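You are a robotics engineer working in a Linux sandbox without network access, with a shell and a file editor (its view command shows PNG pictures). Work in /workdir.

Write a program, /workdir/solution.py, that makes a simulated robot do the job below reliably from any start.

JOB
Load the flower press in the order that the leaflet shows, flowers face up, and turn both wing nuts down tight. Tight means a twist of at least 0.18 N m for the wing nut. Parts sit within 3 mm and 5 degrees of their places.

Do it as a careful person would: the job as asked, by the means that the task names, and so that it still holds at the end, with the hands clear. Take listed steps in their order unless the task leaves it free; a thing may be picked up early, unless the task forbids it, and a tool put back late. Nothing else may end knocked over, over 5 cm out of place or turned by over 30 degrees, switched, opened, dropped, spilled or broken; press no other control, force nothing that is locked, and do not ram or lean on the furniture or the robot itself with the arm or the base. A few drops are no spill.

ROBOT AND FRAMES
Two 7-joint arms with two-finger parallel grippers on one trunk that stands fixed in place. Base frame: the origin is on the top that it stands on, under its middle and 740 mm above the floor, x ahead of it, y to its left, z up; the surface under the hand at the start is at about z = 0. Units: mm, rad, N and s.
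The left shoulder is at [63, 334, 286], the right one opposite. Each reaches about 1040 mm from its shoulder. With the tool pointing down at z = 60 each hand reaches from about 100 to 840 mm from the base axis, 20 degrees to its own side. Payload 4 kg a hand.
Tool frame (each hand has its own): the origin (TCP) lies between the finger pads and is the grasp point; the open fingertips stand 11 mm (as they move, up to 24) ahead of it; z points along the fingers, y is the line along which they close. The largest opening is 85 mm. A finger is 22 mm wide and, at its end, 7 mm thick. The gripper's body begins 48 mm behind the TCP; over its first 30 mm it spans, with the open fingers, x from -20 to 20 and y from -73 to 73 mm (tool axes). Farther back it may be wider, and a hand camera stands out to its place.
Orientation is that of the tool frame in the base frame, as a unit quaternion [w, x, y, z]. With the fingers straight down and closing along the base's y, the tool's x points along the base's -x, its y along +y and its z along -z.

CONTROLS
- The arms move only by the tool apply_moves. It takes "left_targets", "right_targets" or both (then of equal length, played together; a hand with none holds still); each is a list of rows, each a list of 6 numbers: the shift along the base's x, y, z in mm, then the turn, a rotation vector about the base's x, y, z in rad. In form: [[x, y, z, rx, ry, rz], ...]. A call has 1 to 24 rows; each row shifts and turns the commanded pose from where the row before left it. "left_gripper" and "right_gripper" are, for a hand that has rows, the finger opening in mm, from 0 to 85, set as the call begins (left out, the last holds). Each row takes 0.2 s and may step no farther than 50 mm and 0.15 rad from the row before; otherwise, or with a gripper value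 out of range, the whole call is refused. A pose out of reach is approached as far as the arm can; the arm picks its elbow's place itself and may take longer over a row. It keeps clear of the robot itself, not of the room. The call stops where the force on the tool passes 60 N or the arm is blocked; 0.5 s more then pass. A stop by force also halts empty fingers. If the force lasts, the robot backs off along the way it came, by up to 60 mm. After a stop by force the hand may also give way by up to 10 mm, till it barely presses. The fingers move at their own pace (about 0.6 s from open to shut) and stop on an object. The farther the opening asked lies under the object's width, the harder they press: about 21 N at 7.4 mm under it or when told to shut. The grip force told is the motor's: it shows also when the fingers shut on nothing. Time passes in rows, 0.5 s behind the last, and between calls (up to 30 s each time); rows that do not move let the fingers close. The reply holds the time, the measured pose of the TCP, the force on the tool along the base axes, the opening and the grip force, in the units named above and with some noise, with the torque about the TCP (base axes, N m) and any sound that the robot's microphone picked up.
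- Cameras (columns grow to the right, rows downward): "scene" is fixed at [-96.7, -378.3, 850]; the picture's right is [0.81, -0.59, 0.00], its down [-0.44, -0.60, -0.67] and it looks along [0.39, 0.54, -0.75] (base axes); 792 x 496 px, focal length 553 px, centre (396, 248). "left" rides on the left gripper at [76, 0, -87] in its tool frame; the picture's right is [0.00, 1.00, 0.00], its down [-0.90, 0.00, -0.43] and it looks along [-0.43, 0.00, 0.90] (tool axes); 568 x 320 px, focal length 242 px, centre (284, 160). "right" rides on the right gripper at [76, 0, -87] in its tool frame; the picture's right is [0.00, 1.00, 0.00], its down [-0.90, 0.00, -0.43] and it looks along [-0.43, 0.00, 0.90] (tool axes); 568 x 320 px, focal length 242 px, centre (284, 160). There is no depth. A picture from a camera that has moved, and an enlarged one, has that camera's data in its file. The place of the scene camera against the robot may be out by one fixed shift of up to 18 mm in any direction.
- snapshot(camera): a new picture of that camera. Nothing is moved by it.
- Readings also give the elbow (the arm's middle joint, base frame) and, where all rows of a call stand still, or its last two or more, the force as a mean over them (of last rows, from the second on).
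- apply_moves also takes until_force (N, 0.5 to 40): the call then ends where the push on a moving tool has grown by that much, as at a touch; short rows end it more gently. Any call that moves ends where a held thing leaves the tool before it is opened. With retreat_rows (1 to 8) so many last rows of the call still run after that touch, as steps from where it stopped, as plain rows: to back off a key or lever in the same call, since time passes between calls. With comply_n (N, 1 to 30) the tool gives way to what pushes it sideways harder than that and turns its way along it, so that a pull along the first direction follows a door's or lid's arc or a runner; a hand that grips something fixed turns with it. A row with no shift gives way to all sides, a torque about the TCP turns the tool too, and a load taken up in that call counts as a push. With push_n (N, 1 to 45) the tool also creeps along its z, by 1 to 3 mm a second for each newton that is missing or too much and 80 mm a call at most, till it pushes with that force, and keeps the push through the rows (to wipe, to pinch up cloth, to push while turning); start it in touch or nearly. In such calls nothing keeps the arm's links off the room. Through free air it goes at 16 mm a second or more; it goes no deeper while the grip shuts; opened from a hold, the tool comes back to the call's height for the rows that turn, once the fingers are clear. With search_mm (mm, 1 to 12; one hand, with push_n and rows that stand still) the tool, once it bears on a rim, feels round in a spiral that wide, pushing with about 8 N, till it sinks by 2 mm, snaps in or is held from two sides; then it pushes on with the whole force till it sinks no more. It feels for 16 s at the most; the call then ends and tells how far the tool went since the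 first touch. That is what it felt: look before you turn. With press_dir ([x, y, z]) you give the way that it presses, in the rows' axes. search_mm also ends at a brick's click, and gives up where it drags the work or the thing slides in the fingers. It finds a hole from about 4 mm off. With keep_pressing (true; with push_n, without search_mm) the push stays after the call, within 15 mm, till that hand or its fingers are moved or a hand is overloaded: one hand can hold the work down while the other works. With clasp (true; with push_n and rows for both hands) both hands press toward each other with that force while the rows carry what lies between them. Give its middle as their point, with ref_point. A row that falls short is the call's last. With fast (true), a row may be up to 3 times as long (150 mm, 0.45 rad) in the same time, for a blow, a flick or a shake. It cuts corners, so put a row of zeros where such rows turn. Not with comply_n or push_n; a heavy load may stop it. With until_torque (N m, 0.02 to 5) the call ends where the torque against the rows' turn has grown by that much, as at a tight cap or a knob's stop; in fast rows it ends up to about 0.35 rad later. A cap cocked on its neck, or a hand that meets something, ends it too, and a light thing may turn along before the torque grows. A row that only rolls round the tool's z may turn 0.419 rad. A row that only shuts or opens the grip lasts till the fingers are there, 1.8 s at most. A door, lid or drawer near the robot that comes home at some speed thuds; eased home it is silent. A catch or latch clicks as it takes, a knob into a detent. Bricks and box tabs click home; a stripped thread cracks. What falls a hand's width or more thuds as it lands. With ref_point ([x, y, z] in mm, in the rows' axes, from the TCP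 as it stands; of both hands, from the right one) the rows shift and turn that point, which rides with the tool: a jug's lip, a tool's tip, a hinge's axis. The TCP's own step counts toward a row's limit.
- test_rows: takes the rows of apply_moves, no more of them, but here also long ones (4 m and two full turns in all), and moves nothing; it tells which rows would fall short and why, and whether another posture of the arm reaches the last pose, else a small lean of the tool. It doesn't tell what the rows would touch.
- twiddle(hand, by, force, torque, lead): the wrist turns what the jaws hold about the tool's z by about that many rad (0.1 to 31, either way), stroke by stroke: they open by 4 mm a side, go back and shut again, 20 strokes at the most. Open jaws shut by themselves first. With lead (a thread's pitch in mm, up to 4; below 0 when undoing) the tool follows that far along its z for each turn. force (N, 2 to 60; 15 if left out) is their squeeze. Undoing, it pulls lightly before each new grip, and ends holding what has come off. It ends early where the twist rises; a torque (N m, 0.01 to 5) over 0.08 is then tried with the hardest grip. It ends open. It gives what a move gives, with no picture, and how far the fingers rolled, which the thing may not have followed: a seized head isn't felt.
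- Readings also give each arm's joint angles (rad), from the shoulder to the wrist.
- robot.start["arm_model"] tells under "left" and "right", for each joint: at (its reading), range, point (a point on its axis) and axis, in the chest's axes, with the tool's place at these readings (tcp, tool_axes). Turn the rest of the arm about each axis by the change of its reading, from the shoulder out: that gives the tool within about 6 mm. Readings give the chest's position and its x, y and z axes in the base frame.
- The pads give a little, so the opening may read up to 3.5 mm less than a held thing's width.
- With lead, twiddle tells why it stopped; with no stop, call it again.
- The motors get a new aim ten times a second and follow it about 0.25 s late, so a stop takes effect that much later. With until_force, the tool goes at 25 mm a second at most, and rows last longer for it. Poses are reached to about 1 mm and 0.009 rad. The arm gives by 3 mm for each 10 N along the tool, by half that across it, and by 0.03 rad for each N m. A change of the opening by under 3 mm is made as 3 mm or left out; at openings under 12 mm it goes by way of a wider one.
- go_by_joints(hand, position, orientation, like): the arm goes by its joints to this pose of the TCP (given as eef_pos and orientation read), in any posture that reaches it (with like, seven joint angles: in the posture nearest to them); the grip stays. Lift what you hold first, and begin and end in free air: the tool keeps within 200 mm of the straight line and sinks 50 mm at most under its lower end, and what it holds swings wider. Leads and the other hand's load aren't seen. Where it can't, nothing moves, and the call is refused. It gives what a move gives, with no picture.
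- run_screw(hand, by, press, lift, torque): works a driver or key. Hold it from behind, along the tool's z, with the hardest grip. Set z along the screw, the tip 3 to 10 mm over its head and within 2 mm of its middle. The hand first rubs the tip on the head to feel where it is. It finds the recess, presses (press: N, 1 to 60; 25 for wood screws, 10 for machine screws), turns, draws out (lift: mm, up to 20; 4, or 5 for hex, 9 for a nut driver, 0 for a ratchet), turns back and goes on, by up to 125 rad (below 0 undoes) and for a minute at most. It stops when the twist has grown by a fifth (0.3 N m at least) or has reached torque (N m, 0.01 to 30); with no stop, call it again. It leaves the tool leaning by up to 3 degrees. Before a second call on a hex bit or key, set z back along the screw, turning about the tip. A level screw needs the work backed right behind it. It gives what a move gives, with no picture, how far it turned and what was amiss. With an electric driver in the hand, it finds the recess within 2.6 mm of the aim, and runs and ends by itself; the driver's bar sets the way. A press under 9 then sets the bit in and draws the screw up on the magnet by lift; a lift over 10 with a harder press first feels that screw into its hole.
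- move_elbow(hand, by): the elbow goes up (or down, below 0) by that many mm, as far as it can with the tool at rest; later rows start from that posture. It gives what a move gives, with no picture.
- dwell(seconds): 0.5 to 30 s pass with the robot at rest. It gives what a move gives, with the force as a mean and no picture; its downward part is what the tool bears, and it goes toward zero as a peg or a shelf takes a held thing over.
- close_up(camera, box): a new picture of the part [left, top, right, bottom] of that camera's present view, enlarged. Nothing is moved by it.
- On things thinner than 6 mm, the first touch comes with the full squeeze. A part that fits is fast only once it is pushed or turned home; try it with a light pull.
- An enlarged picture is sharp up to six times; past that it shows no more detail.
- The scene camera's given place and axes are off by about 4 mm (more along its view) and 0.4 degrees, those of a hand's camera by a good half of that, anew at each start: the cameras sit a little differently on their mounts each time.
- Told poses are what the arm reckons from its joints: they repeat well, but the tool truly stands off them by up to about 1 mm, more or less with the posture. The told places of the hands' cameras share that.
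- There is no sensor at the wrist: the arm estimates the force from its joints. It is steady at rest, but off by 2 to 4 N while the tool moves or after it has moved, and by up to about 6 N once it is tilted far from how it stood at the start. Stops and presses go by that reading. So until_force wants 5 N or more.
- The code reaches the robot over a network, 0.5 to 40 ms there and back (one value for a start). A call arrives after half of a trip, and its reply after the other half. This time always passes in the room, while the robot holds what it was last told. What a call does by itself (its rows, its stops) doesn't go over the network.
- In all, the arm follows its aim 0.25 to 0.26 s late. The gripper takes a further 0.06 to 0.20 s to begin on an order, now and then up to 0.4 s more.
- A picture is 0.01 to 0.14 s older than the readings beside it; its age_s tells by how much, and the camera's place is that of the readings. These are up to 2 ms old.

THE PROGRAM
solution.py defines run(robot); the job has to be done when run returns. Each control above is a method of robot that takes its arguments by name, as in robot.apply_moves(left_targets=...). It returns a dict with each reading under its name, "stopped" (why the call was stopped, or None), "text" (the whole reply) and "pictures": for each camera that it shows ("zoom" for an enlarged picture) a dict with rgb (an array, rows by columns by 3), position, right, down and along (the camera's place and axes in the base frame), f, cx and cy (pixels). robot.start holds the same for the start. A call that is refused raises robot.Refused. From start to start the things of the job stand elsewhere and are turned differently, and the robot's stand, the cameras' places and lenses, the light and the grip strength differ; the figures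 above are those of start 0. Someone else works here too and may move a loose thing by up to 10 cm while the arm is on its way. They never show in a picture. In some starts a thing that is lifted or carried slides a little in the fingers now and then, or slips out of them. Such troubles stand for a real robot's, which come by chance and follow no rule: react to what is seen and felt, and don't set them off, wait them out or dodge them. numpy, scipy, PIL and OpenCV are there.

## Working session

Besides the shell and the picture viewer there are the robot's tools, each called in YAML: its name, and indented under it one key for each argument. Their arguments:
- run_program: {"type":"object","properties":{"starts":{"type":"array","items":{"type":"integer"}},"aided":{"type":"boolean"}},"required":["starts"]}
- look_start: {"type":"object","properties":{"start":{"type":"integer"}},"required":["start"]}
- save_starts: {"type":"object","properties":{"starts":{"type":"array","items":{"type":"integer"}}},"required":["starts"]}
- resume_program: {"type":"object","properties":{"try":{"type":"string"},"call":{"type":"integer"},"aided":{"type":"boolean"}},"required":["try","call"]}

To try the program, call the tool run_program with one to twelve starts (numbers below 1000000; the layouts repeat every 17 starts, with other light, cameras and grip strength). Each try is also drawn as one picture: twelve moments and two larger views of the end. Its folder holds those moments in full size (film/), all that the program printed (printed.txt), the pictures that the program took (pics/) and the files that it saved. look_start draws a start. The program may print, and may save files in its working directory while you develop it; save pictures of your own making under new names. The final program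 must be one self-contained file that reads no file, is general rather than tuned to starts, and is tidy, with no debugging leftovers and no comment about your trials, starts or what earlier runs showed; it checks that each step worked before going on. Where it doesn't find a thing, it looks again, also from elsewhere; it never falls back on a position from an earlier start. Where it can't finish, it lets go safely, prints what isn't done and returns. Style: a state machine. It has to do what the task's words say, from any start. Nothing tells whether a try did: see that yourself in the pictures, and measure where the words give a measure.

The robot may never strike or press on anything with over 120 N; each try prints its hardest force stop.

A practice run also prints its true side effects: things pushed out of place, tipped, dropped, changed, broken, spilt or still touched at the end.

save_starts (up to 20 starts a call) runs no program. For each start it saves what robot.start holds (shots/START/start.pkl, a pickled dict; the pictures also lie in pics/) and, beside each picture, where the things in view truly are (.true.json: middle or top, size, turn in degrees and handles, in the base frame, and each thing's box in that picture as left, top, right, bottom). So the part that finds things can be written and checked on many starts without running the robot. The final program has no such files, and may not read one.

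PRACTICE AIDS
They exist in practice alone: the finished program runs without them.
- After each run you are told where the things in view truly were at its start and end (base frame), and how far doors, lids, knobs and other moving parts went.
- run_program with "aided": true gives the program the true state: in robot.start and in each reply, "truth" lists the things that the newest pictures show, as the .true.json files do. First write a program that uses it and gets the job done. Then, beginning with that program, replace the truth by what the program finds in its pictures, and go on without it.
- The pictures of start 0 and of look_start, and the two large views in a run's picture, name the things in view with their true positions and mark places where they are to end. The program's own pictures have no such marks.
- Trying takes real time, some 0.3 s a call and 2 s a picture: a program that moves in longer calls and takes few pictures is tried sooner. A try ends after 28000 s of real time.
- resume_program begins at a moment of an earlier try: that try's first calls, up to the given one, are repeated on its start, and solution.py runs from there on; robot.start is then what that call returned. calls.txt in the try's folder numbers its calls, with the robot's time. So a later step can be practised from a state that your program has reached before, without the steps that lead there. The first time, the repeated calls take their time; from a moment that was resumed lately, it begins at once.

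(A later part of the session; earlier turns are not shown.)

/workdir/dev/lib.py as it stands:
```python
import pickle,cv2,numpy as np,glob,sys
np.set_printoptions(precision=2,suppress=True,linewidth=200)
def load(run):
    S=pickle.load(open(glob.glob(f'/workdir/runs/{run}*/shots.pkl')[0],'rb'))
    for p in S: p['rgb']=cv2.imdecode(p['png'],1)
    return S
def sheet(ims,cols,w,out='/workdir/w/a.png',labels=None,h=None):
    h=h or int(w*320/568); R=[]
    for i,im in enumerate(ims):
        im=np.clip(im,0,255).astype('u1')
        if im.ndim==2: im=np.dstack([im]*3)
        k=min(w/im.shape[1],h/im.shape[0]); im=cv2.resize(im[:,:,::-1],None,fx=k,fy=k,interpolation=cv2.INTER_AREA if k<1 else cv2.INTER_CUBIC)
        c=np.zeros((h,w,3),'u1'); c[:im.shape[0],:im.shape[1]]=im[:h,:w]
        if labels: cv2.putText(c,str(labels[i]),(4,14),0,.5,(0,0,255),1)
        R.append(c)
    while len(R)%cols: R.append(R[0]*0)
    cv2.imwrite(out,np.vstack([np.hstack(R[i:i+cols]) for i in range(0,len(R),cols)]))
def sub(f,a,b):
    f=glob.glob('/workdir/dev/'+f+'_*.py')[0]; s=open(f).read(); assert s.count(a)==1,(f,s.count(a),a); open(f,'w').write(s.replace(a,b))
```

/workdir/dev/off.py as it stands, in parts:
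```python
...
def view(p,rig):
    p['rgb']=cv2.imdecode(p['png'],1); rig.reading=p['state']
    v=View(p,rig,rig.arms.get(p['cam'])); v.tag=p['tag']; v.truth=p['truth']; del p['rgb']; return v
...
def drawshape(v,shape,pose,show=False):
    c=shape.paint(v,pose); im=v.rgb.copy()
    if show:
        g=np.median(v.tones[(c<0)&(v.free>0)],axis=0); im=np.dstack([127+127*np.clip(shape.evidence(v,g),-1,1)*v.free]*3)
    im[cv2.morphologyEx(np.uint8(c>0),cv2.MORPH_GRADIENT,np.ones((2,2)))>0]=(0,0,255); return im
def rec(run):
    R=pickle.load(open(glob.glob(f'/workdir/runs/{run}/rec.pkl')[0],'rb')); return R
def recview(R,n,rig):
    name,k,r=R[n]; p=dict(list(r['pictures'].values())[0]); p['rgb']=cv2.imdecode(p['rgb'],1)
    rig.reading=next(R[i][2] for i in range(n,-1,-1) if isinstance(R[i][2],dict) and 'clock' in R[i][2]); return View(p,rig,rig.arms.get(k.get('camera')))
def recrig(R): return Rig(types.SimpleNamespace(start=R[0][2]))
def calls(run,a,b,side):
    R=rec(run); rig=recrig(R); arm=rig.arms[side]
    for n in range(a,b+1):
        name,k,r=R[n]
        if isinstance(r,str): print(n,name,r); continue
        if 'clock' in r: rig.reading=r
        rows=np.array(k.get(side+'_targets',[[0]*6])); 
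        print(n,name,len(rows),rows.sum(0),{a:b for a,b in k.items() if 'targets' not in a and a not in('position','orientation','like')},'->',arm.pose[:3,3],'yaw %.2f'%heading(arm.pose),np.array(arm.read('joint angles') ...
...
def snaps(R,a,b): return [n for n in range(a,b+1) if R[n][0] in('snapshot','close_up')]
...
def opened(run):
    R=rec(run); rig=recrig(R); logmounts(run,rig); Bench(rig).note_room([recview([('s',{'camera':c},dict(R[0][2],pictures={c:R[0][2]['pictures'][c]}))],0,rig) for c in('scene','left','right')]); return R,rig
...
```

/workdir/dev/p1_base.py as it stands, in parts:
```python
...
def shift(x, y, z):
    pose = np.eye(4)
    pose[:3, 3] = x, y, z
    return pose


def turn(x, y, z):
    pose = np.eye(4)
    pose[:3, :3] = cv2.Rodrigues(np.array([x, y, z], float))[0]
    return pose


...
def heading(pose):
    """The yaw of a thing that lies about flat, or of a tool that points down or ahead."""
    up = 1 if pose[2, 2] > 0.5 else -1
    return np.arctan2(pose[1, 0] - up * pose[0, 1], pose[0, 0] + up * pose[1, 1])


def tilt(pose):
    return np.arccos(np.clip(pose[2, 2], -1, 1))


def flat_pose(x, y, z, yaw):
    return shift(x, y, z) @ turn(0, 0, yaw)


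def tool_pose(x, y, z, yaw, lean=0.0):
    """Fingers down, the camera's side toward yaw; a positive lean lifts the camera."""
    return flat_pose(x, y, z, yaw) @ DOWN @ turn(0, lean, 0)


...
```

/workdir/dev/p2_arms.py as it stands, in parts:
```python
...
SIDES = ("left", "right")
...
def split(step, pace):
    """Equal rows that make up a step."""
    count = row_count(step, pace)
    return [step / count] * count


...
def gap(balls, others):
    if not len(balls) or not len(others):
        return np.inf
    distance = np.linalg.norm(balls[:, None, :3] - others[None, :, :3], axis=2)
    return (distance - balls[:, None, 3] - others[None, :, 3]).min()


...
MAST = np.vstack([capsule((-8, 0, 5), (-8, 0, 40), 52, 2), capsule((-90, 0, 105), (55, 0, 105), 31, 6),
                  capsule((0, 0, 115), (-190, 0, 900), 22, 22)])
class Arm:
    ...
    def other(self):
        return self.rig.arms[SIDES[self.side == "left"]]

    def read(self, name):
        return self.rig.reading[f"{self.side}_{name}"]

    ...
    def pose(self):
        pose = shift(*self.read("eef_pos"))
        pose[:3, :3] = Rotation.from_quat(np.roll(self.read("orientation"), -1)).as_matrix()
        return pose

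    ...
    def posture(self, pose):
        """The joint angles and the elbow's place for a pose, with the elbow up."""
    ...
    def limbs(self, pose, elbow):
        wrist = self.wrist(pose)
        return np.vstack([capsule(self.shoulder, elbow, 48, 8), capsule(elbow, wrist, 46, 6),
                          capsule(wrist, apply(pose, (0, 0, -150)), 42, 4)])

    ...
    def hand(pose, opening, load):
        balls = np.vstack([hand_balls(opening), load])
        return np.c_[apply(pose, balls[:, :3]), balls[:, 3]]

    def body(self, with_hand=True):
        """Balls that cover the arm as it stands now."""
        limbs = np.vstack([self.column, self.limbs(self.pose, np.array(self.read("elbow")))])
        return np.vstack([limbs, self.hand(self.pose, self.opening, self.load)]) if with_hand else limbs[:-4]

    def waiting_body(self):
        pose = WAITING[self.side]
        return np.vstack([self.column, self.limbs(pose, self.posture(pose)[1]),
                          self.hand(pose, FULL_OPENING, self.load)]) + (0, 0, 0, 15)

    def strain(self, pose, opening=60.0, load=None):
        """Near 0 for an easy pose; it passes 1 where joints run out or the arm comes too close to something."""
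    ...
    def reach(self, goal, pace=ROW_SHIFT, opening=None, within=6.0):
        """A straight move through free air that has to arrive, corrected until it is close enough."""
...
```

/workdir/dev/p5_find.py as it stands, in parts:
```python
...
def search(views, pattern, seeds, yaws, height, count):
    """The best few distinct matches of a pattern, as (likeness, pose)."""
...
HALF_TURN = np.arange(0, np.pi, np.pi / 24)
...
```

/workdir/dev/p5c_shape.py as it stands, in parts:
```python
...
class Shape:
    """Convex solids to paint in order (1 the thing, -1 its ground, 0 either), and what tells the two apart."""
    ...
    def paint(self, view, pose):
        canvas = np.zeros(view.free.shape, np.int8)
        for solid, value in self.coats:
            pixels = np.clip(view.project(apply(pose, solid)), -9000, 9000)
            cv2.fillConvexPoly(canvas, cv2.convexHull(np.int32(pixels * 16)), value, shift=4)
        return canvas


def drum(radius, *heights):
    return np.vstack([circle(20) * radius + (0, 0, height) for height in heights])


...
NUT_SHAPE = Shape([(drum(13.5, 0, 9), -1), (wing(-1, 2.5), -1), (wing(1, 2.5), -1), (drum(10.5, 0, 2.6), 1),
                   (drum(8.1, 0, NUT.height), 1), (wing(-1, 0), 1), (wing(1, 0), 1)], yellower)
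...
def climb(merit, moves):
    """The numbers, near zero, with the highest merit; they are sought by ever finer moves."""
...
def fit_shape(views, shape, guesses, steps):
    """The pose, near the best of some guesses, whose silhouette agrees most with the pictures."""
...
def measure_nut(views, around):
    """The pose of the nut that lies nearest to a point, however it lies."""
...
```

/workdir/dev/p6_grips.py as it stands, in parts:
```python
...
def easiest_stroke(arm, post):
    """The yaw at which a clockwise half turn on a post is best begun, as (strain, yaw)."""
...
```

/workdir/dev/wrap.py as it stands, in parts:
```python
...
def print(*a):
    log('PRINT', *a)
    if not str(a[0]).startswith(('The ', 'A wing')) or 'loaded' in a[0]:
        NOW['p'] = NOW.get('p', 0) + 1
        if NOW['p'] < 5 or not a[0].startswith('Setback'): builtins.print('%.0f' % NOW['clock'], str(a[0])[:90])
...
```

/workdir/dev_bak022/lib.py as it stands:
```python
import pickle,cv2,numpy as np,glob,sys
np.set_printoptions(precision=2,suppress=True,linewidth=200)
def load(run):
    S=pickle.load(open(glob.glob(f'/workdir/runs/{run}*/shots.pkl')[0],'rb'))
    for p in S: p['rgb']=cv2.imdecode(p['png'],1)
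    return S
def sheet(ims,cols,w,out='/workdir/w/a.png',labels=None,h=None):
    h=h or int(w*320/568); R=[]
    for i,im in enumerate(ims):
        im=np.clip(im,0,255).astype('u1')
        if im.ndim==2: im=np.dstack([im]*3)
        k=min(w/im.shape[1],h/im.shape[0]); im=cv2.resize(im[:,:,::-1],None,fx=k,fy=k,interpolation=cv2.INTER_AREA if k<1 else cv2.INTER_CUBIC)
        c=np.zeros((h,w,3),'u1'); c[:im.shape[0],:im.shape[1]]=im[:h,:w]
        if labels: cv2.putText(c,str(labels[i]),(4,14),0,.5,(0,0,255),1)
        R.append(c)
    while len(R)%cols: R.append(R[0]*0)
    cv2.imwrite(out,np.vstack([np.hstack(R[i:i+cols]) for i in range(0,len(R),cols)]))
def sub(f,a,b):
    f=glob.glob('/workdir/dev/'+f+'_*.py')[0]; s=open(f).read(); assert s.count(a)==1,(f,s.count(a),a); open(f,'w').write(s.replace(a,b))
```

```bash
cd /workdir && awk '$2>365' runs/022_start33/log.txt | grep -v ' press \|stroke \|regrip\|flange\|turn_nut' | cut -c1-210 | head -130
```

```text
 323  366 hold 0.97 0.09 0.13 [-0.02  0.01  0.04 -0.    0.   -0.  ]
 323  366 STATE thread_layer
 326  370 hold 0.97 0.09 0.25 [-0.02 -0.01 -0.11 -0.    0.   -0.  ]
 331  375 in (0, 0) -0.51 [ 0.18 -0.52 48.54  0.03 -0.16 -0.18] [-1.6, 1.0, -0.5]
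 332  375 hold 0.91 0.09 0.31 [-0.05  0.05  0.15 -0.   -0.    0.  ]
 332  375 STATE lower_layer
 333  376 seat -0.19 -1.06 [0.0, 1.1, -1.4]
 334  377 STATE inspect_layer
 336  378 inspect 0.91 True [-0.75  0.77 -0.24  0.    0.   -0.  ]
 336  378 STATE count_layer
 336  378 PRINT The top board is in the press.
 336  378 STATE choose
 336  378 choose wing nut [150.4  124.77   0.  ] True 0.55 right 0 2.75 0 40
 336  378 STATE examine
 345  386 measure wing nut 0.89 0.00 [147.08 133.55   0.  ] [36.3  0. ] True
 345  386 STATE pick
 345  386 pick 0.43 0 2.75 0 40
 348  389 measure wing nut 0.87 0.00 [147.34 133.45   0.  ] [36.95  0.  ] True
 352  394 down -0.21 0.54
 354  396 STOP apply_moves stopped in row 5 (right hand): the force on the tool changed by as much as was asked; the commanded pose now lies on the row's line, as far along as t
 357  399 nut hold 0.96 [-0.08  0.57 26.1   1.  ]
 357  399 hold 0.96 0.00 0.56 [0.38 0.56 0.   0.   0.   0.  ]
 357  399 STATE bring_nut
 358  400 STOP apply_moves stopped in row 1 (right hand): the held thing left the tool; the commanded pose is now the measured one
 358  400 PRINT Setback: the right hand stopped in row 1 (right hand): the held thing left the tool
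 358  400 STATE recover
 360  402 STATE survey
 370  413 survey [331.68 141.43   0.69] ('wing', [135.0, 80.0], 1.0, True) ('wing', [192.0, -44.0], 0.94, True) ('wing', [335.0, 131.0], 0.44, True)
 370  413 STATE choose
 370  413 choose wing nut [134.52  80.1    0.  ] True 0.45 right 0 -0.39 0 32
 370  413 STATE examine
 377  421 measure wing nut 0.69 0.00 [130.08  79.     0.  ] [51.69  0.  ] True
 377  421 STATE pick
 377  421 pick 0.68 0 -0.39 0 40
 380  425 measure wing nut 0.64 0.00 [129.99  77.97   0.  ] [49.62  0.  ] True
 383  428 down -0.01 0.68
 385  431 STOP apply_moves stopped in row 4 (right hand): the force on the tool changed by as much as was asked; the commanded pose now lies on the row's line, as far along as t
 386  432 PRINT Setback: the fingers did not close on the wing nut as they should
 386  432 STATE recover
 388  434 STATE survey
 394  440 survey [331.68 141.43   0.69] ('wing', [131.0, 86.0], 1.0, True) ('wing', [193.0, -43.0], 0.89, True)
 394  440 STATE choose
 394  440 choose wing nut [192.92 -42.83   0.  ] True 0.87 left 0 -0.39 0 40
 394  440 STATE examine
 407  461 measure wing nut 0.88 0.00 [191.43 -44.35   0.  ] [6.84 0.  ] True
 407  461 STATE pick
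 407  461 pick 0.42 0 -0.39 0 40
 410  464 measure wing nut 0.84 0.00 [191.67 -43.87   0.  ] [8.12 0.  ] True
 412  467 down 0.59 0.87
 414  470 STOP apply_moves stopped in row 5 (left hand): the force on the tool changed by as much as was asked; the commanded pose now lies on the row's line, as far along as th
 416  472 STOP apply_moves stopped in row 5 (left hand): the held thing left the tool; the commanded pose is now the measured one
 416  472 PRINT Setback: the left hand stopped in row 5 (left hand): the held thing left the tool
 416  472 STATE recover
 418  475 STATE survey
 426  482 survey [331.68 141.43   0.69] ('wing', [199.0, 2.0], 0.97, True) ('wing', [132.0, 88.0], 0.92, True) ('wing', [332.0, 157.0], 0.44, True)
 426  482 STATE choose
 426  482 choose wing nut [198.73   1.59   0.  ] True 0.53 right 0 -0.39 0 40
 426  482 STATE examine
 433  489 measure wing nut 0.72 0.00 [191.46  -7.51   8.03] [150.5  122.46] False
 433  489 STATE right_nut
 433  489 right 0.46 left 53
 443  506 down 0.37 0.87
 445  508 spot [  83.12 -173.91   25.95] 3.14 2.03
 458  538 STATE survey
 470  555 survey [331.68 141.43   0.69] ('wing', [131.0, 80.0], 0.97, True) ('wing', [82.0, -176.0], 0.94, True) ('wing', [333.0, 155.0], 0.56, True)
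 470  555 STATE choose
 470  555 choose wing nut [  82.25 -176.11    0.  ] True 1.02 left 0 2.75 0 32
 470  555 STATE examine
 482  573 measure wing nut 0.93 0.00 [  80.33 -175.89    0.  ] [83.91  0.  ] True
 482  573 STATE pick
 482  573 pick 0.75 0 -0.39 0 40
 495  591 measure wing nut 0.92 0.00 [  80.28 -175.76    0.  ] [83.55  0.  ] True
 497  594 down 0.09 0.43
 499  597 STOP apply_moves stopped in row 5 (left hand): the force on the tool changed by as much as was asked; the commanded pose now lies on the row's line, as far along as th
 502  600 nut hold 0.94 [-0.57 -0.19 26.5   1.  ]
 502  600 hold 0.94 0.00 1.19 [-1.    0.    0.    0.   -0.   -0.02]
 502  600 STATE bring_nut
 509  606 post 0.95 [340.72  62.35  57.46] [-1.82 -0.8  -2.23]
 510  606 nut hold 0.74 [-0.7  -0.18 26.5   1.  ]
 510  606 hold 0.74 0.00 0.13 [-0.12  0.03  0.    0.    0.    0.  ]
 514  609 STATE set_nut
 515  610 nut down [339.9   62.42  55.  ] [-1.5, 1.6, 2.7]
 541  638 STOP apply_moves stopped in row 4 (left hand): the force on the tool changed by as much as was asked; the commanded pose now lies on the row's line, as far along as th
 564  663 STOP apply_moves stopped in row 5 (left hand): the force on the tool changed by as much as was asked; the commanded pose now lies on the row's line, as far along as th
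 592  694 STOP apply_moves stopped in row 5 (left hand): the force on the tool changed by as much as was asked; the commanded pose now lies on the row's line, as far along as th
 618  722 STOP apply_moves stopped in row 5 (left hand): the force on the tool changed by as much as was asked; the commanded pose now lies on the row's line, as far along as th
 642  749 STOP apply_moves stopped in row 5 (left hand): the force on the tool changed by as much as was asked; the commanded pose now lies on the row's line, as far along as th
 668  779 STOP apply_moves stopped in row 5 (left hand): the force on the tool changed by as much as was asked; the commanded pose now lies on the row's line, as far along as th
 696  809 STOP apply_moves stopped in row 5 (left hand): the force on the tool changed by as much as was asked; the commanded pose now lies on the row's line, as far along as th
 723  839 STOP apply_moves stopped in row 5 (left hand): the force on the tool changed by as much as was asked; the commanded pose now lies on the row's line, as far along as th
 749  866 STOP apply_moves stopped in row 5 (left hand): the force on the tool changed by as much as was asked; the commanded pose now lies on the row's line, as far along as th
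 774  894 STOP apply_moves stopped in row 5 (left hand): the force on the tool changed by as much as was asked; the commanded pose now lies on the row's line, as far along as th
 801  923 STOP apply_moves stopped in row 5 (left hand): the force on the tool changed by as much as was asked; the commanded pose now lies on the row's line, as far along as th
 854  966 STOP apply_moves stopped in row 5 (left hand): the force on the tool changed by as much as was asked; the commanded pose now lies on the row's line, as far along as th
 869  976 STATE count_nut
 870  977 PRINT A wing nut is tight.
 870  977 STATE choose
 870  977 choose wing nut [130.87  80.29   0.  ] True 0.57 right 0 -0.39 0 32
 870  977 STATE examine
 881  991 measure wing nut 0.71 0.00 [129.91  76.19   9.64] [-153.05  115.61] False
 881  991 STATE right_nut
 881  991 right 0.59 right 53
 889 1004 down -1.13 1.20
 891 1007 spot [-16.01 169.61  25.52] 0.00 2.17
 895 1011 REFUSED go_by_joints it found no way there; nothing moved
 895 1011 PRINT Setback: the right hand has no way there: it found no way there; nothing moved
 895 1011 STATE recover
 895 1011 STATE put_back
 898 1014 REFUSED go_by_joints it found no way there; nothing moved
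 898 1014 PRINT Setback: the right hand has no way there: it found no way there; nothing moved
 898 1014 STATE recover
 898 1014 STATE put_back
 901 1017 REFUSED go_by_joints it found no way there; nothing moved
 901 1017 PRINT Setback: the right hand has no way there: it found no way there; nothing moved
 901 1017 STATE recover
 901 1017 STATE put_back
 904 1019 REFUSED go_by_joints it found no way there; nothing moved
 904 1019 PRINT Setback: the right hand has no way there: it found no way there; nothing moved
 904 1019 STATE recover
 904 1019 STATE put_back
 907 1022 REFUSED go_by_joints it found no way there; nothing moved
 907 1022 PRINT Setback: the right hand has no way there: it found no way there; nothing moved
 907 1022 STATE recover
 907 1022 STATE put_back
 910 1024 REFUSED go_by_joints it found no way there; nothing moved
 910 1024 PRINT Setback: the right hand has no way there: it found no way there; nothing moved
 910 1024 STATE recover
 910 1024 STATE put_back
 913 1027 REFUSED go_by_joints it found no way there; nothing moved
 913 1027 PRINT Setback: the right hand has no way there: it found no way there; nothing moved
```

```bash
cd /workdir && ls runs/022_start33 runs/020_start4; cat > w/s1.py <<'E'
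exec(open('/workdir/dev/off.py').read())
R,rig=opened('022_start17')
print({s:(np.round(R[0][2]['arm_model'][s]['range'],2).tolist()) for s in SIDES})
post=np.array([138.6,230.8,59.])
for s,arm in rig.arms.items():
    print(s,easiest_stroke(arm,post))
    for yaw in np.arange(24)*np.pi/12:
        p=tool_pose(*post+(0,0,18),yaw); j,e=arm.posture(p); hand=arm.hand(p,47,arm.load); limbs=arm.limbs(p,e)
        ob=arm.other.waiting_body()
        if s=='right': print('%4.0f st %.1f'%(np.degrees(yaw),arm.strain(p,47)),j,'hand-col %.0f limbs-col %.0f hand-other %.0f limbs-other %.0f mast %.0f'%(gap(hand,arm.other.column),gap(limbs,arm.other.column),gap(hand,ob[13:]),gap(limbs,ob[13:]),gap(np.vstack([hand,limbs[2:]]),MAST)))
calls('022_start33',890,900,'right')
E
python3 w/s1.py 2>&1 | cut -c1-330
```

```text
runs/020_start4:
calls.txt
film
film.png
log.txt
pics
printed.txt
rec.pkl
solution.py

runs/022_start33:
calls.txt
film
film.png
log.txt
pics
printed.txt
rec.pkl
solution.py
{'left': [[-3.05, 3.05], [-2.2, 2.2], [-3.05, 3.05], [0.03, 2.53], [-3.05, 3.05], [-2.04, 2.04], [-3.05, 3.05]], 'right': [[-3.05, 3.05], [-2.2, 2.2], [-3.05, 3.05], [0.03, 2.53], [-3.05, 3.05], [-2.04, 2.04], [-3.05, 3.05]]}
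left (np.float64(8.365260669136777), np.float64(0.2617993877991494))
right (np.float64(13.192861099458254), np.float64(0.7853981633974483))
   0 st 2.1 [ 1.43  0.83  0.    1.36 -0.    0.95 -1.43] hand-col 26 limbs-col 37 hand-other 37 limbs-other 19 mast 133
  15 st 3.5 [ 1.43  0.83  0.    1.36 -0.    0.95 -1.17] hand-col 18 limbs-col 37 hand-other 37 limbs-other 19 mast 133
  30 st 4.4 [ 1.43  0.83  0.    1.36 -0.    0.95 -0.91] hand-col 14 limbs-col 37 hand-other 37 limbs-other 19 mast 133
  45 st 4.4 [ 1.43  0.83  0.    1.36 -0.    0.95 -0.65] hand-col 14 limbs-col 37 hand-other 28 limbs-other 19 mast 133
  60 st 3.6 [ 1.43  0.83  0.    1.36 -0.    0.95 -0.38] hand-col 18 limbs-col 37 hand-other 14 limbs-other 19 mast 133
  75 st 6.4 [ 1.43  0.83  0.    1.36 -0.    0.95 -0.12] hand-col 5 limbs-col 37 hand-other 1 limbs-other 19 mast 133
  90 st 9.3 [ 1.43  0.83  0.    1.36 -0.    0.95  0.14] hand-col -5 limbs-col 37 hand-other -8 limbs-other 19 mast 133
 105 st 12.3 [ 1.43  0.83  0.    1.36 -0.    0.95  0.4 ] hand-col -14 limbs-col 37 hand-other -11 limbs-other 19 mast 133
 120 st 18.0 [ 1.43  0.83  0.    1.36 -0.    0.95  0.66] hand-col -29 limbs-col 37 hand-other -8 limbs-other 19 mast 133
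 135 st 18.4 [ 1.43  0.83  0.    1.36 -0.    0.95  0.92] hand-col -30 limbs-col 37 hand-other -7 limbs-other 19 mast 133
 150 st 13.1 [ 1.43  0.83  0.    1.36 -0.    0.95  1.19] hand-col -17 limbs-col 37 hand-other -11 limbs-other 19 mast 133
 165 st 9.6 [ 1.43  0.83  0.    1.36 -0.    0.95  1.45] hand-col -6 limbs-col 37 hand-other -8 limbs-other 19 mast 133
 180 st 6.8 [ 1.43  0.83  0.    1.36 -0.    0.95  1.71] hand-col 4 limbs-col 37 hand-other -0 limbs-other 19 mast 133
 195 st 3.7 [ 1.43  0.83  0.    1.36 -0.    0.95  1.97] hand-col 17 limbs-col 37 hand-other 12 limbs-other 19 mast 133
 210 st 4.4 [ 1.43  0.83  0.    1.36 -0.    0.95  2.23] hand-col 14 limbs-col 37 hand-other 26 limbs-other 19 mast 133
 225 st 4.4 [ 1.43  0.83  0.    1.36 -0.    0.95  2.5 ] hand-col 14 limbs-col 37 hand-other 37 limbs-other 19 mast 131
 240 st 4.1 [ 1.43  0.83  0.    1.36 -0.    0.95  2.76] hand-col 18 limbs-col 37 hand-other 37 limbs-other 19 mast 122
 255 st 3.7 [ 1.43  0.83  0.    1.36 -0.    0.95  3.02] hand-col 25 limbs-col 37 hand-other 37 limbs-other 19 mast 121
 270 st 2.5 [ 1.43  0.83  0.    1.36 -0.    0.95 -3.  ] hand-col 35 limbs-col 37 hand-other 37 limbs-other 19 mast 127
 285 st 1.6 [ 1.43  0.83  0.    1.36 -0.    0.95 -2.74] hand-col 37 limbs-col 37 hand-other 37 limbs-other 19 mast 133
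 300 st 1.2 [ 1.43  0.83  0.    1.36 -0.    0.95 -2.48] hand-col 37 limbs-col 37 hand-other 37 limbs-other 19 mast 133
 315 st 1.2 [ 1.43  0.83  0.    1.36 -0.    0.95 -2.22] hand-col 37 limbs-col 37 hand-other 37 limbs-other 19 mast 133
 330 st 1.2 [ 1.43  0.83  0.    1.36 -0.    0.95 -1.96] hand-col 37 limbs-col 37 hand-other 37 limbs-other 19 mast 133
 345 st 1.2 [ 1.43  0.83  0.    1.36 -0.    0.95 -1.69] hand-col 37 limbs-col 37 hand-other 37 limbs-other 19 mast 133
890 apply_moves 1 [0. 0. 0. 0. 0. 0.] {'right_gripper': 0.0} -> [123.9  89.   22.6] yaw 2.01 [ 1.26  0.72 -0.23  1.93  0.3   0.52  0.32] st 0.0 ["right joints allow a turn about the tool's z of: [3.665, -3.491]"]
891 apply_moves 5 [ 0.  0. 88.  0.  0.  0.] {} -> [123.8  89.4 109.4] yaw 2.01 [ 1.2   0.55 -0.31  1.86  0.23  0.76  0.38] st 0.0 ["right joints allow a turn about the tool's z of: [4.363, -3.491]"]
892 apply_moves 7 [-83.29 135.01   1.52   0.43   0.03  -0.74] {} -> [ 40.6 224.8 110.5] yaw 1.27 [ 1.85  0.59  0.22  1.87  0.2   0.28 -0.6 ] st 7.6 ["right joints allow a turn about the tool's z of: [1.222, -4.538]"]
893 apply_moves 7 [13.7  36.29  1.93  0.34 -0.27 -0.74] {} -> [ 41.3 228.2 111.6] yaw 1.24 [ 1.9   0.6   0.27  1.88  0.2   0.26 -0.65] st 7.7 ['right hand out of reach, approached as far as the arm can: row 1 (row 1: the arm would meet the other arm; short by 10.0 mm and 0.087 rad)', "right joints allow a turn about the tool's z
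894 apply_moves 10 [  0.    0.  238.4   0.    0.    0. ] {} -> [ 41.  228.1 112. ] yaw 1.24 [ 1.9   0.6   0.27  1.88  0.2   0.26 -0.65] st 7.7 ['right hand out of reach, approached as far as the arm can: row 1 (row 1: the arm would meet the other arm; short by 22.0 mm and 0.0 rad)', "right joints allow a turn about the tool's z 
895 go_by_joints it found no way there; nothing moved
896 apply_moves 7 [ 80.31  20.61 131.65   0.17  -0.05   0.1 ] {} -> [ 41.1 228.1 112. ] yaw 1.24 [ 1.9   0.6   0.27  1.88  0.2   0.26 -0.65] st 7.7 ['right hand out of reach, approached as far as the arm can: row 1 (row 1: the arm would meet the other arm; short by 37.0 mm and 0.035 rad)', "right joints allow a turn about the to
897 apply_moves 10 [  0.   0. 238.   0.   0.   0.] {} -> [ 41.1 228.1 111.9] yaw 1.24 [ 1.9   0.6   0.27  1.88  0.2   0.26 -0.65] st 7.7 ['right hand out of reach, approached as far as the arm can: row 1 (row 1: the arm would meet the other arm; short by 24.0 mm and 0.0 rad)', "right joints allow a turn about the tool's z of: [0
898 go_by_joints it found no way there; nothing moved
899 apply_moves 7 [ 80.29  20.6  131.66   0.17  -0.05   0.1 ] {} -> [ 41.1 228.1 111.9] yaw 1.24 [ 1.9   0.6   0.27  1.88  0.2   0.26 -0.65] st 7.7 ['right hand out of reach, approached as far as the arm can: row 1 (row 1: the arm would meet the other arm; short by 37.0 mm and 0.035 rad)', "right joints allow a turn about the to
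900 apply_moves 10 [  0.    0.  238.1   0.    0.    0. ] {} -> [ 41.1 228.1 111.9] yaw 1.24 [ 1.9   0.6   0.27  1.88  0.2   0.26 -0.65] st 7.7 ['right hand out of reach, approached as far as the arm can: row 1 (row 1: the arm would meet the other arm; short by 24.0 mm and 0.0 rad)', "right joints allow a turn about the tool's z 
```

View /workdir/runs/022_start33/film.png

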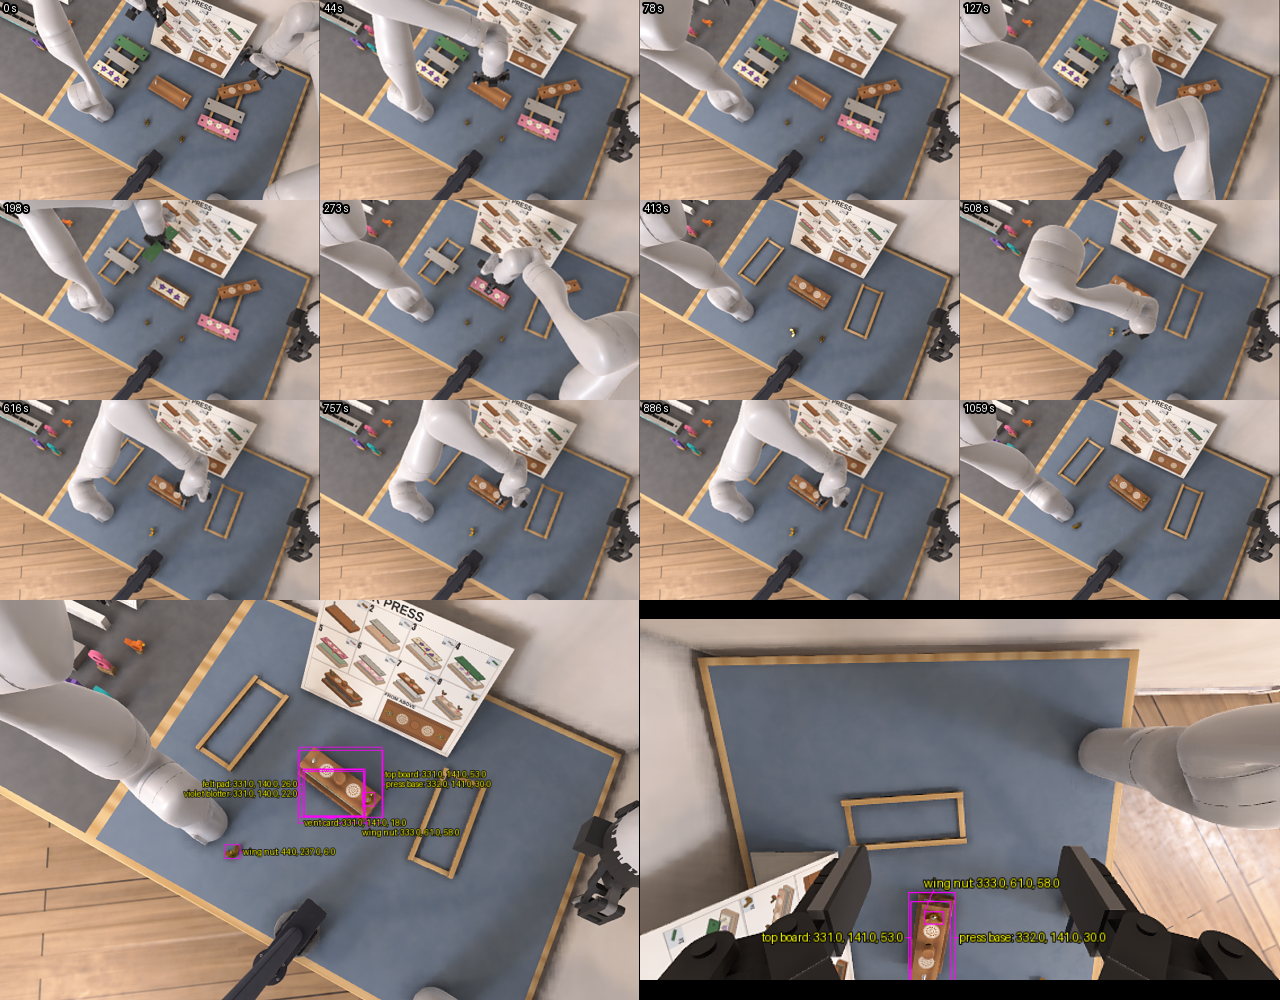

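```bash
cd /workdir && grep -h 'stroke plan' runs/022_start*/log.txt | awk '{printf "%s ", $5}'; echo; cat > w/s2.py <<'E'
exec(open('/workdir/dev/off.py').read())
import re
for run in sorted(glob.glob('/workdir/runs/02[12]_start*')):
    run=run.split('/')[-1]; R=rec(run); rig=recrig(R); last=None; best={}
    for n,(name,k,r) in enumerate(R):
        if isinstance(r,str) or 'clock' not in r: continue
        rig.reading=r
        for s,arm in rig.arms.items():
            if s+'_targets' not in k: continue
            hand=arm.hand(arm.pose,arm.opening,np.zeros((0,4))); limbs=arm.limbs(arm.pose,np.array(arm.read('elbow'))); o=arm.other
            g=(gap(hand,o.column),gap(limbs,o.column),gap(hand,o.body()[13:]),gap(limbs,o.body()[13:]),gap(np.vstack([hand,limbs[2:]]),MAST),gap(hand,arm.column))
            m=re.search(r'out of reach.*?\((.*?)\)',r['text'])
            if m:
                key=(s,m.group(1)[7:40],tuple((arm.pose[:3,3]/20).round()))
                if key!=last and 'meet' in m.group(1): print(run,n,s,m.group(1)[:90],arm.pose[:3,3].round(),np.round(g))
                last=key
            else:
                for i,x in enumerate(g): best[i]=min(best.get(i,999),x)
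    print(run,'least free gaps',np.round(list(best.values())))
E
python3 w/s2.py
```

```text
0.00 8.31 8.31 8.31 8.31 8.31 8.31 8.31 8.31 8.31 8.31 8.31 8.31 0.00 0.00 0.00 0.00 0.00 0.00 0.00 0.00 0.00 0.00 0.00 0.00 0.00 0.00 0.00 0.00 0.00 0.00 0.00 0.58 0.00 0.00 
021_start0 least free gaps [11. 43. 22. 43. 26. 66.]
021_start1 least free gaps [ 15.  45.  38.  45.  82. 159.]
021_start10 116 right row 2: the arm would meet the robot's body; short by 22.0 mm and 0.017 rad [170. 400. 146.] [ 10.  40.  33.  40. 180. 605.]
021_start10 137 right row 2: the arm would meet the robot's body; short by 20.0 mm and 0.017 rad [172. 389. 144.] [  9.  41.  30.  41. 167. 595.]
021_start10 least free gaps [ 35.  43.  43.  14.  23. 169.]
021_start13 least free gaps [ 17.  38.  23.   3.   9. 130.]
021_start15 692 right row 7: the arm would meet the other arm; short by 4.0 mm and 0.07 rad [133. 246. 178.] [  5.  72.   5.  71. 196. 444.]
021_start15 least free gaps [27. 42.  5. 42. -9. 51.]
021_start4 664 left row 4: the arm would meet the other arm; short by 38.0 mm and 0.017 rad [ 325. -195.  166.] [197. 209.  80. -16. 197. 491.]
021_start4 670 left row 6: the arm would meet the other arm; short by 7.0 mm and 0.07 rad [ 298. -215.  130.] [174. 174. 120.  -3. 227. 483.]
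021_start4 695 left row 6: the arm would meet the other arm; short by 23.0 mm and 0.105 rad [ 374. -152.  203.] [214. 277.  85.  20. 255. 459.]
021_start4 698 left row 2: the arm would meet the other arm; short by 12.0 mm and 0.0 rad [ 374. -152.  240.] [219. 285.  65.  12. 276. 465.]
021_start4 least free gaps [ 45. 102.  52.  18. 108. 135.]
021_start6 least free gaps [ 31.  60.  46.  14.  58. 119.]
021_start8 least free gaps [ 35.  97.  42.  34.  57. 135.]
022_start17 least free gaps [39. 91. 49. 91. 15. 67.]
022_start19 least free gaps [ 41.  86.  59.  90.  57. 158.]
022_start20 least free gaps [ 46.  74.  57.  72.   2. 178.]
022_start21 least free gaps [ 70.  85.  78.   3. 100. 135.]
022_start22 least free gaps [ 41.  41.  41.  31.  56. 125.]
022_start24 least free gaps [ 66. 100.  60.  49.  75. 126.]
022_start26 least free gaps [ 51.  85.  51.  85.  41. 121.]
022_start28 least free gaps [ 67.  83.  74.  83.  46. 107.]
022_start29 least free gaps [ 29.  73.  44.  73. -11. 152.]
022_start31 least free gaps [ 44.  66.  55.  31.  37. 152.]
022_start32 least free gaps [47. 90. 51. 91.  5. 73.]
022_start33 453 left row 2: the arm would meet the robot's body; short by 4.0 mm and 0.017 rad [ 142. -296.  160.] [ 19. 117.  48. 121. 212. 473.]
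022_start33 893 right row 1: the arm would meet the other arm; short by 10.0 mm and 0.087 rad [ 41. 228. 112.] [  1.  80.  13.  85.  16. 408.]
022_start33 least free gaps [  0.  65.   6.  27.  11. 126.]
```

```bash
cd /workdir && cat > w/s3.py <<'E'
exec(open('/workdir/dev/off.py').read())
R,rig=opened('022_start33')
ims=[];labs=[]
for a,b,c in ((370,380,(130,79,7)),(426,433,(191,-7,7)),(870,881,(130,76,7))):
    ns=[n for n in snaps(R,a,b) if R[n][0]=='close_up'][:3]; V=[recview(R,n,rig) for n in ns]
    f=measure_nut(V[:2],np.array(c,float)); print(ns,f.support,f.pose[:3,3],np.degrees(tilt(f.pose)),heading(f.pose))
    for v in V[:2]: ims+= [v.rgb, drawshape(v,NUT_SHAPE,f.pose,True)]
sheet(ims,4,380,h=272)
E
python3 w/s3.py
```

```text
[375, 377, 380] 0.6954242246837905 [131.68  78.03   4.52] 0.0 0.8721975511965976
[431, 433] 0.7148543251933245 [191.18  -7.33   7.07] 122.91431603946091 2.6012635234275203
[879, 881] 0.7143411143738099 [129.92  76.19   9.64] 115.6072177473563 -2.671264253626743
```

View /workdir/w/a.png

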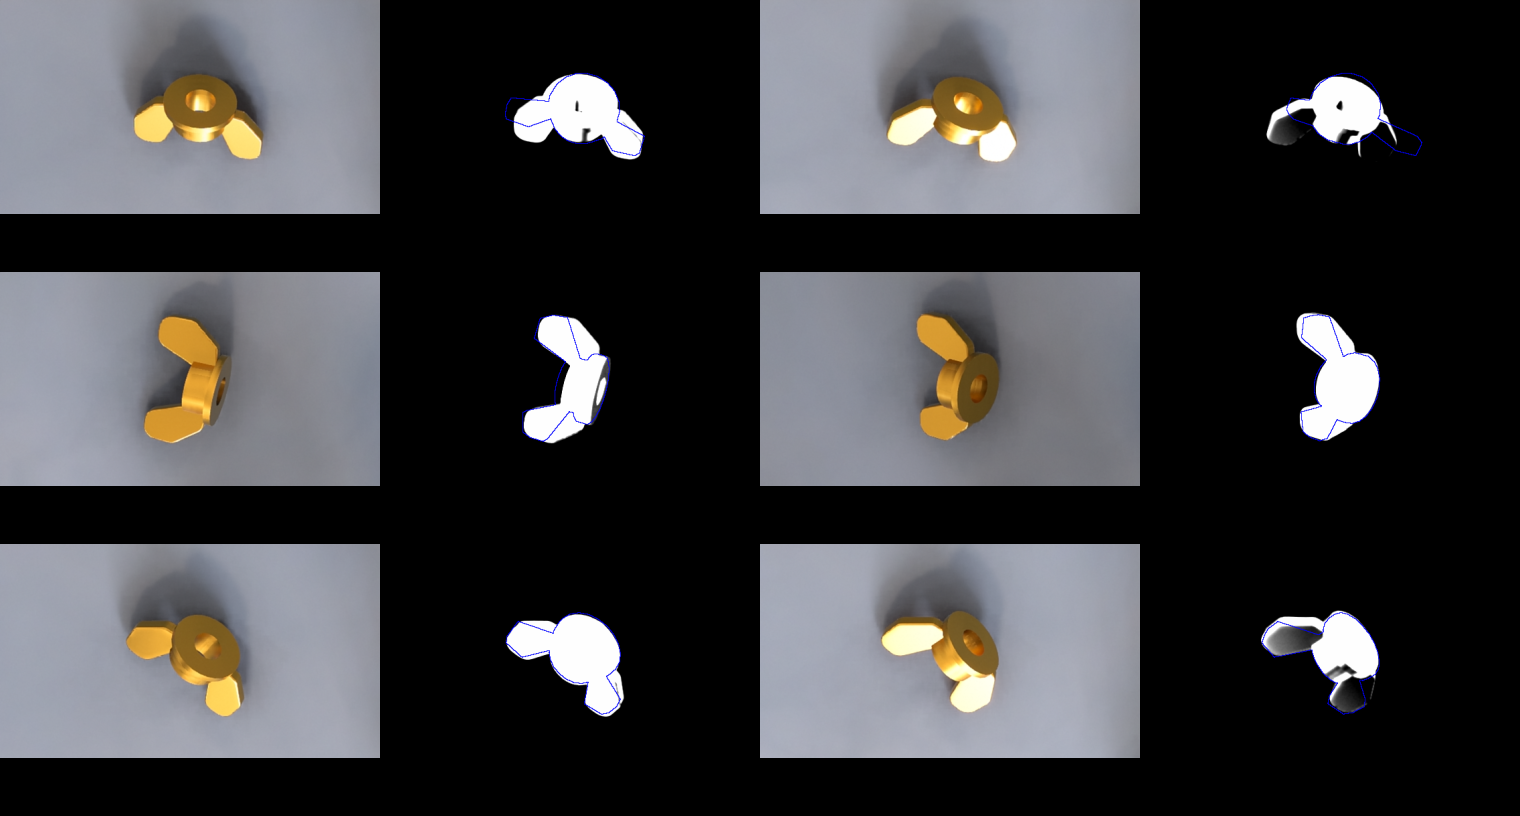

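```bash
cd /workdir && cat > w/s4.py <<'E'
exec(open('/workdir/dev/off.py').read())
R,rig=opened('022_start33')
def yellower(view, ground):
    glare = view.rgb[..., :2].min(axis=2) > 245
    return np.maximum((ground[1] - view.tones[..., 1] - 0.26) / 0.12, 2.0*(glare & (view.rgb[...,2]<view.rgb[...,1]-12))-1)
def shape(prof,t=1.65,hub=(8.1,9.5,10.5,2.6)):
    def wing(side,margin):
        p=prof+margin*np.sign(prof-prof.mean(0)); return np.array([(side*x,y,z) for x,z in p for y in(-t-margin,t+margin)])
    return Shape([(drum(13.5, 0, 9), -1), (wing(-1, 2.5), -1), (wing(1, 2.5), -1), (drum(hub[2], 0, hub[3]), 1),(drum(hub[0], 0, hub[1]), 1), (wing(-1, 0), 1), (wing(1, 0), 1)], yellower)
prof=np.array([(6, 3), (12,5.5),(19.4, 13.2), (19.3, 17.7), (18.2, 20.4), (13, 21.3), (9,17),(6.7, 9.5)],float)
sets=[]
for ns,c,roll in (([375,377],(130,79,8),2.1),([431,433],(191,-7,8),2.1),([879,881],(130,76,8),2.1)):
    V=[recview(R,n,rig) for n in ns]; sets.append([V,[flat_pose(*c[:2],z,yaw)@turn(roll,0,0)@shift(dx,dy,-7) for yaw in 2*HALF_TURN for z in(8,) for dx in(-3,0,3) for dy in (0,)],(1.5,1.5,1.5,.1,.1,.1)])
for a,b,c,yaw in ((340,345,(147,133.5,0),36),(400,407,(191.4,-44.3,0),7),(476,482,(80.3,-175.9,0),84)):
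    V=[recview(R,n,rig) for n in snaps(R,a,b) if R[n][0]=='close_up']; sets.append([V,[flat_pose(*c,np.radians(yaw))],(1,1,1,0,0,.05)])
x=np.r_[prof.ravel(),1.65,8.1,9.5,10.5,2.6]
mk=lambda x: shape(x[:16].reshape(-1,2),x[16],x[17:])
for it in range(3):
    S=mk(x)
    for s in sets:
        f=fit_shape(s[0],S,s[1],s[2]); s[1]=[f.pose]; print(it,'%.2f'%f.support,f.pose[:3,3],np.degrees(tilt(f.pose)).round(),end=' | ')
    print()
    ev=[[np.float32(np.clip(yellower(v,np.median(v.tones[(S.paint(v,s[1][0])<0)&(v.free>0)],axis=0)),-1,1)*v.free) for v in s[0]] for s in sets]
    def merit(d):
        S=mk(x+d); return sum(e[S.paint(v,s[1][0])>0].sum() for s,E in zip(sets,ev) for v,e in zip(s[0],E))
    x=x+climb(merit,np.eye(len(x))*0.8); print(x.round(1).tolist(),flush=True)
S=mk(x); sheet([drawshape(v,S,s[1][0]) for s in sets for v in s[0]],4,380,h=272)
E
timeout 550 python3 w/s4.py
```

```text
0 0.82 [135.58  76.64  11.45] 120.0 | 0 0.77 [192.43 -10.58  10.93] 109.0 | 0 0.76 [129.61  80.43   9.11] 143.0 | 0 0.90 [146.81 133.61   0.47] 0.0 | 0 0.94 [190.62 -44.03  -2.83] 0.0 | 0 0.94 [  80.71 -176.52   -1.37] 0.0 | 
[7.6, 1.2, 13.6, 5.1, 19.0, 11.9, 19.2, 18.4, 17.8, 20.6, 11.4, 21.7, 8.8, 16.0, 5.8, 9.3, 1.6, 7.0, 11.4, 10.5, 3.4]
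1 0.82 [135.76  76.51  10.78] 117.0 | 1 0.92 [191.82 -10.14   8.61] 109.0 | 1 0.75 [129.11  80.43   7.77] 144.0 | 1 0.89 [146.94 133.56   0.06] 0.0 | 1 0.94 [190.52 -43.92  -3.13] 0.0 | 1 0.94 [  80.65 -176.41   -1.08] 0.0 | 
[8.4, 1.9, 13.8, 4.9, 19.1, 11.8, 19.2, 18.4, 17.8, 20.6, 11.5, 21.4, 8.8, 16.0, 5.8, 9.3, 1.6, 7.0, 11.4, 10.5, 3.4]
2 0.82 [135.67  76.51   9.74] 115.0 | 2 0.92 [191.67  -9.9    7.98] 109.0 | 2 0.75 [129.16  80.59   7.79] 144.0 | 2 0.89 [147.1  133.61  -0.12] 0.0 | 2 0.94 [190.5  -43.92  -3.19] 0.0 | 2 0.94 [  80.65 -176.41   -1.08] 0.0 | 
[8.8, 1.7, 13.8, 4.9, 19.1, 11.7, 19.2, 18.4, 17.8, 20.6, 11.3, 21.0, 9.3, 16.3, 5.8, 9.4, 1.6, 7.2, 11.0, 10.5, 3.4]
```

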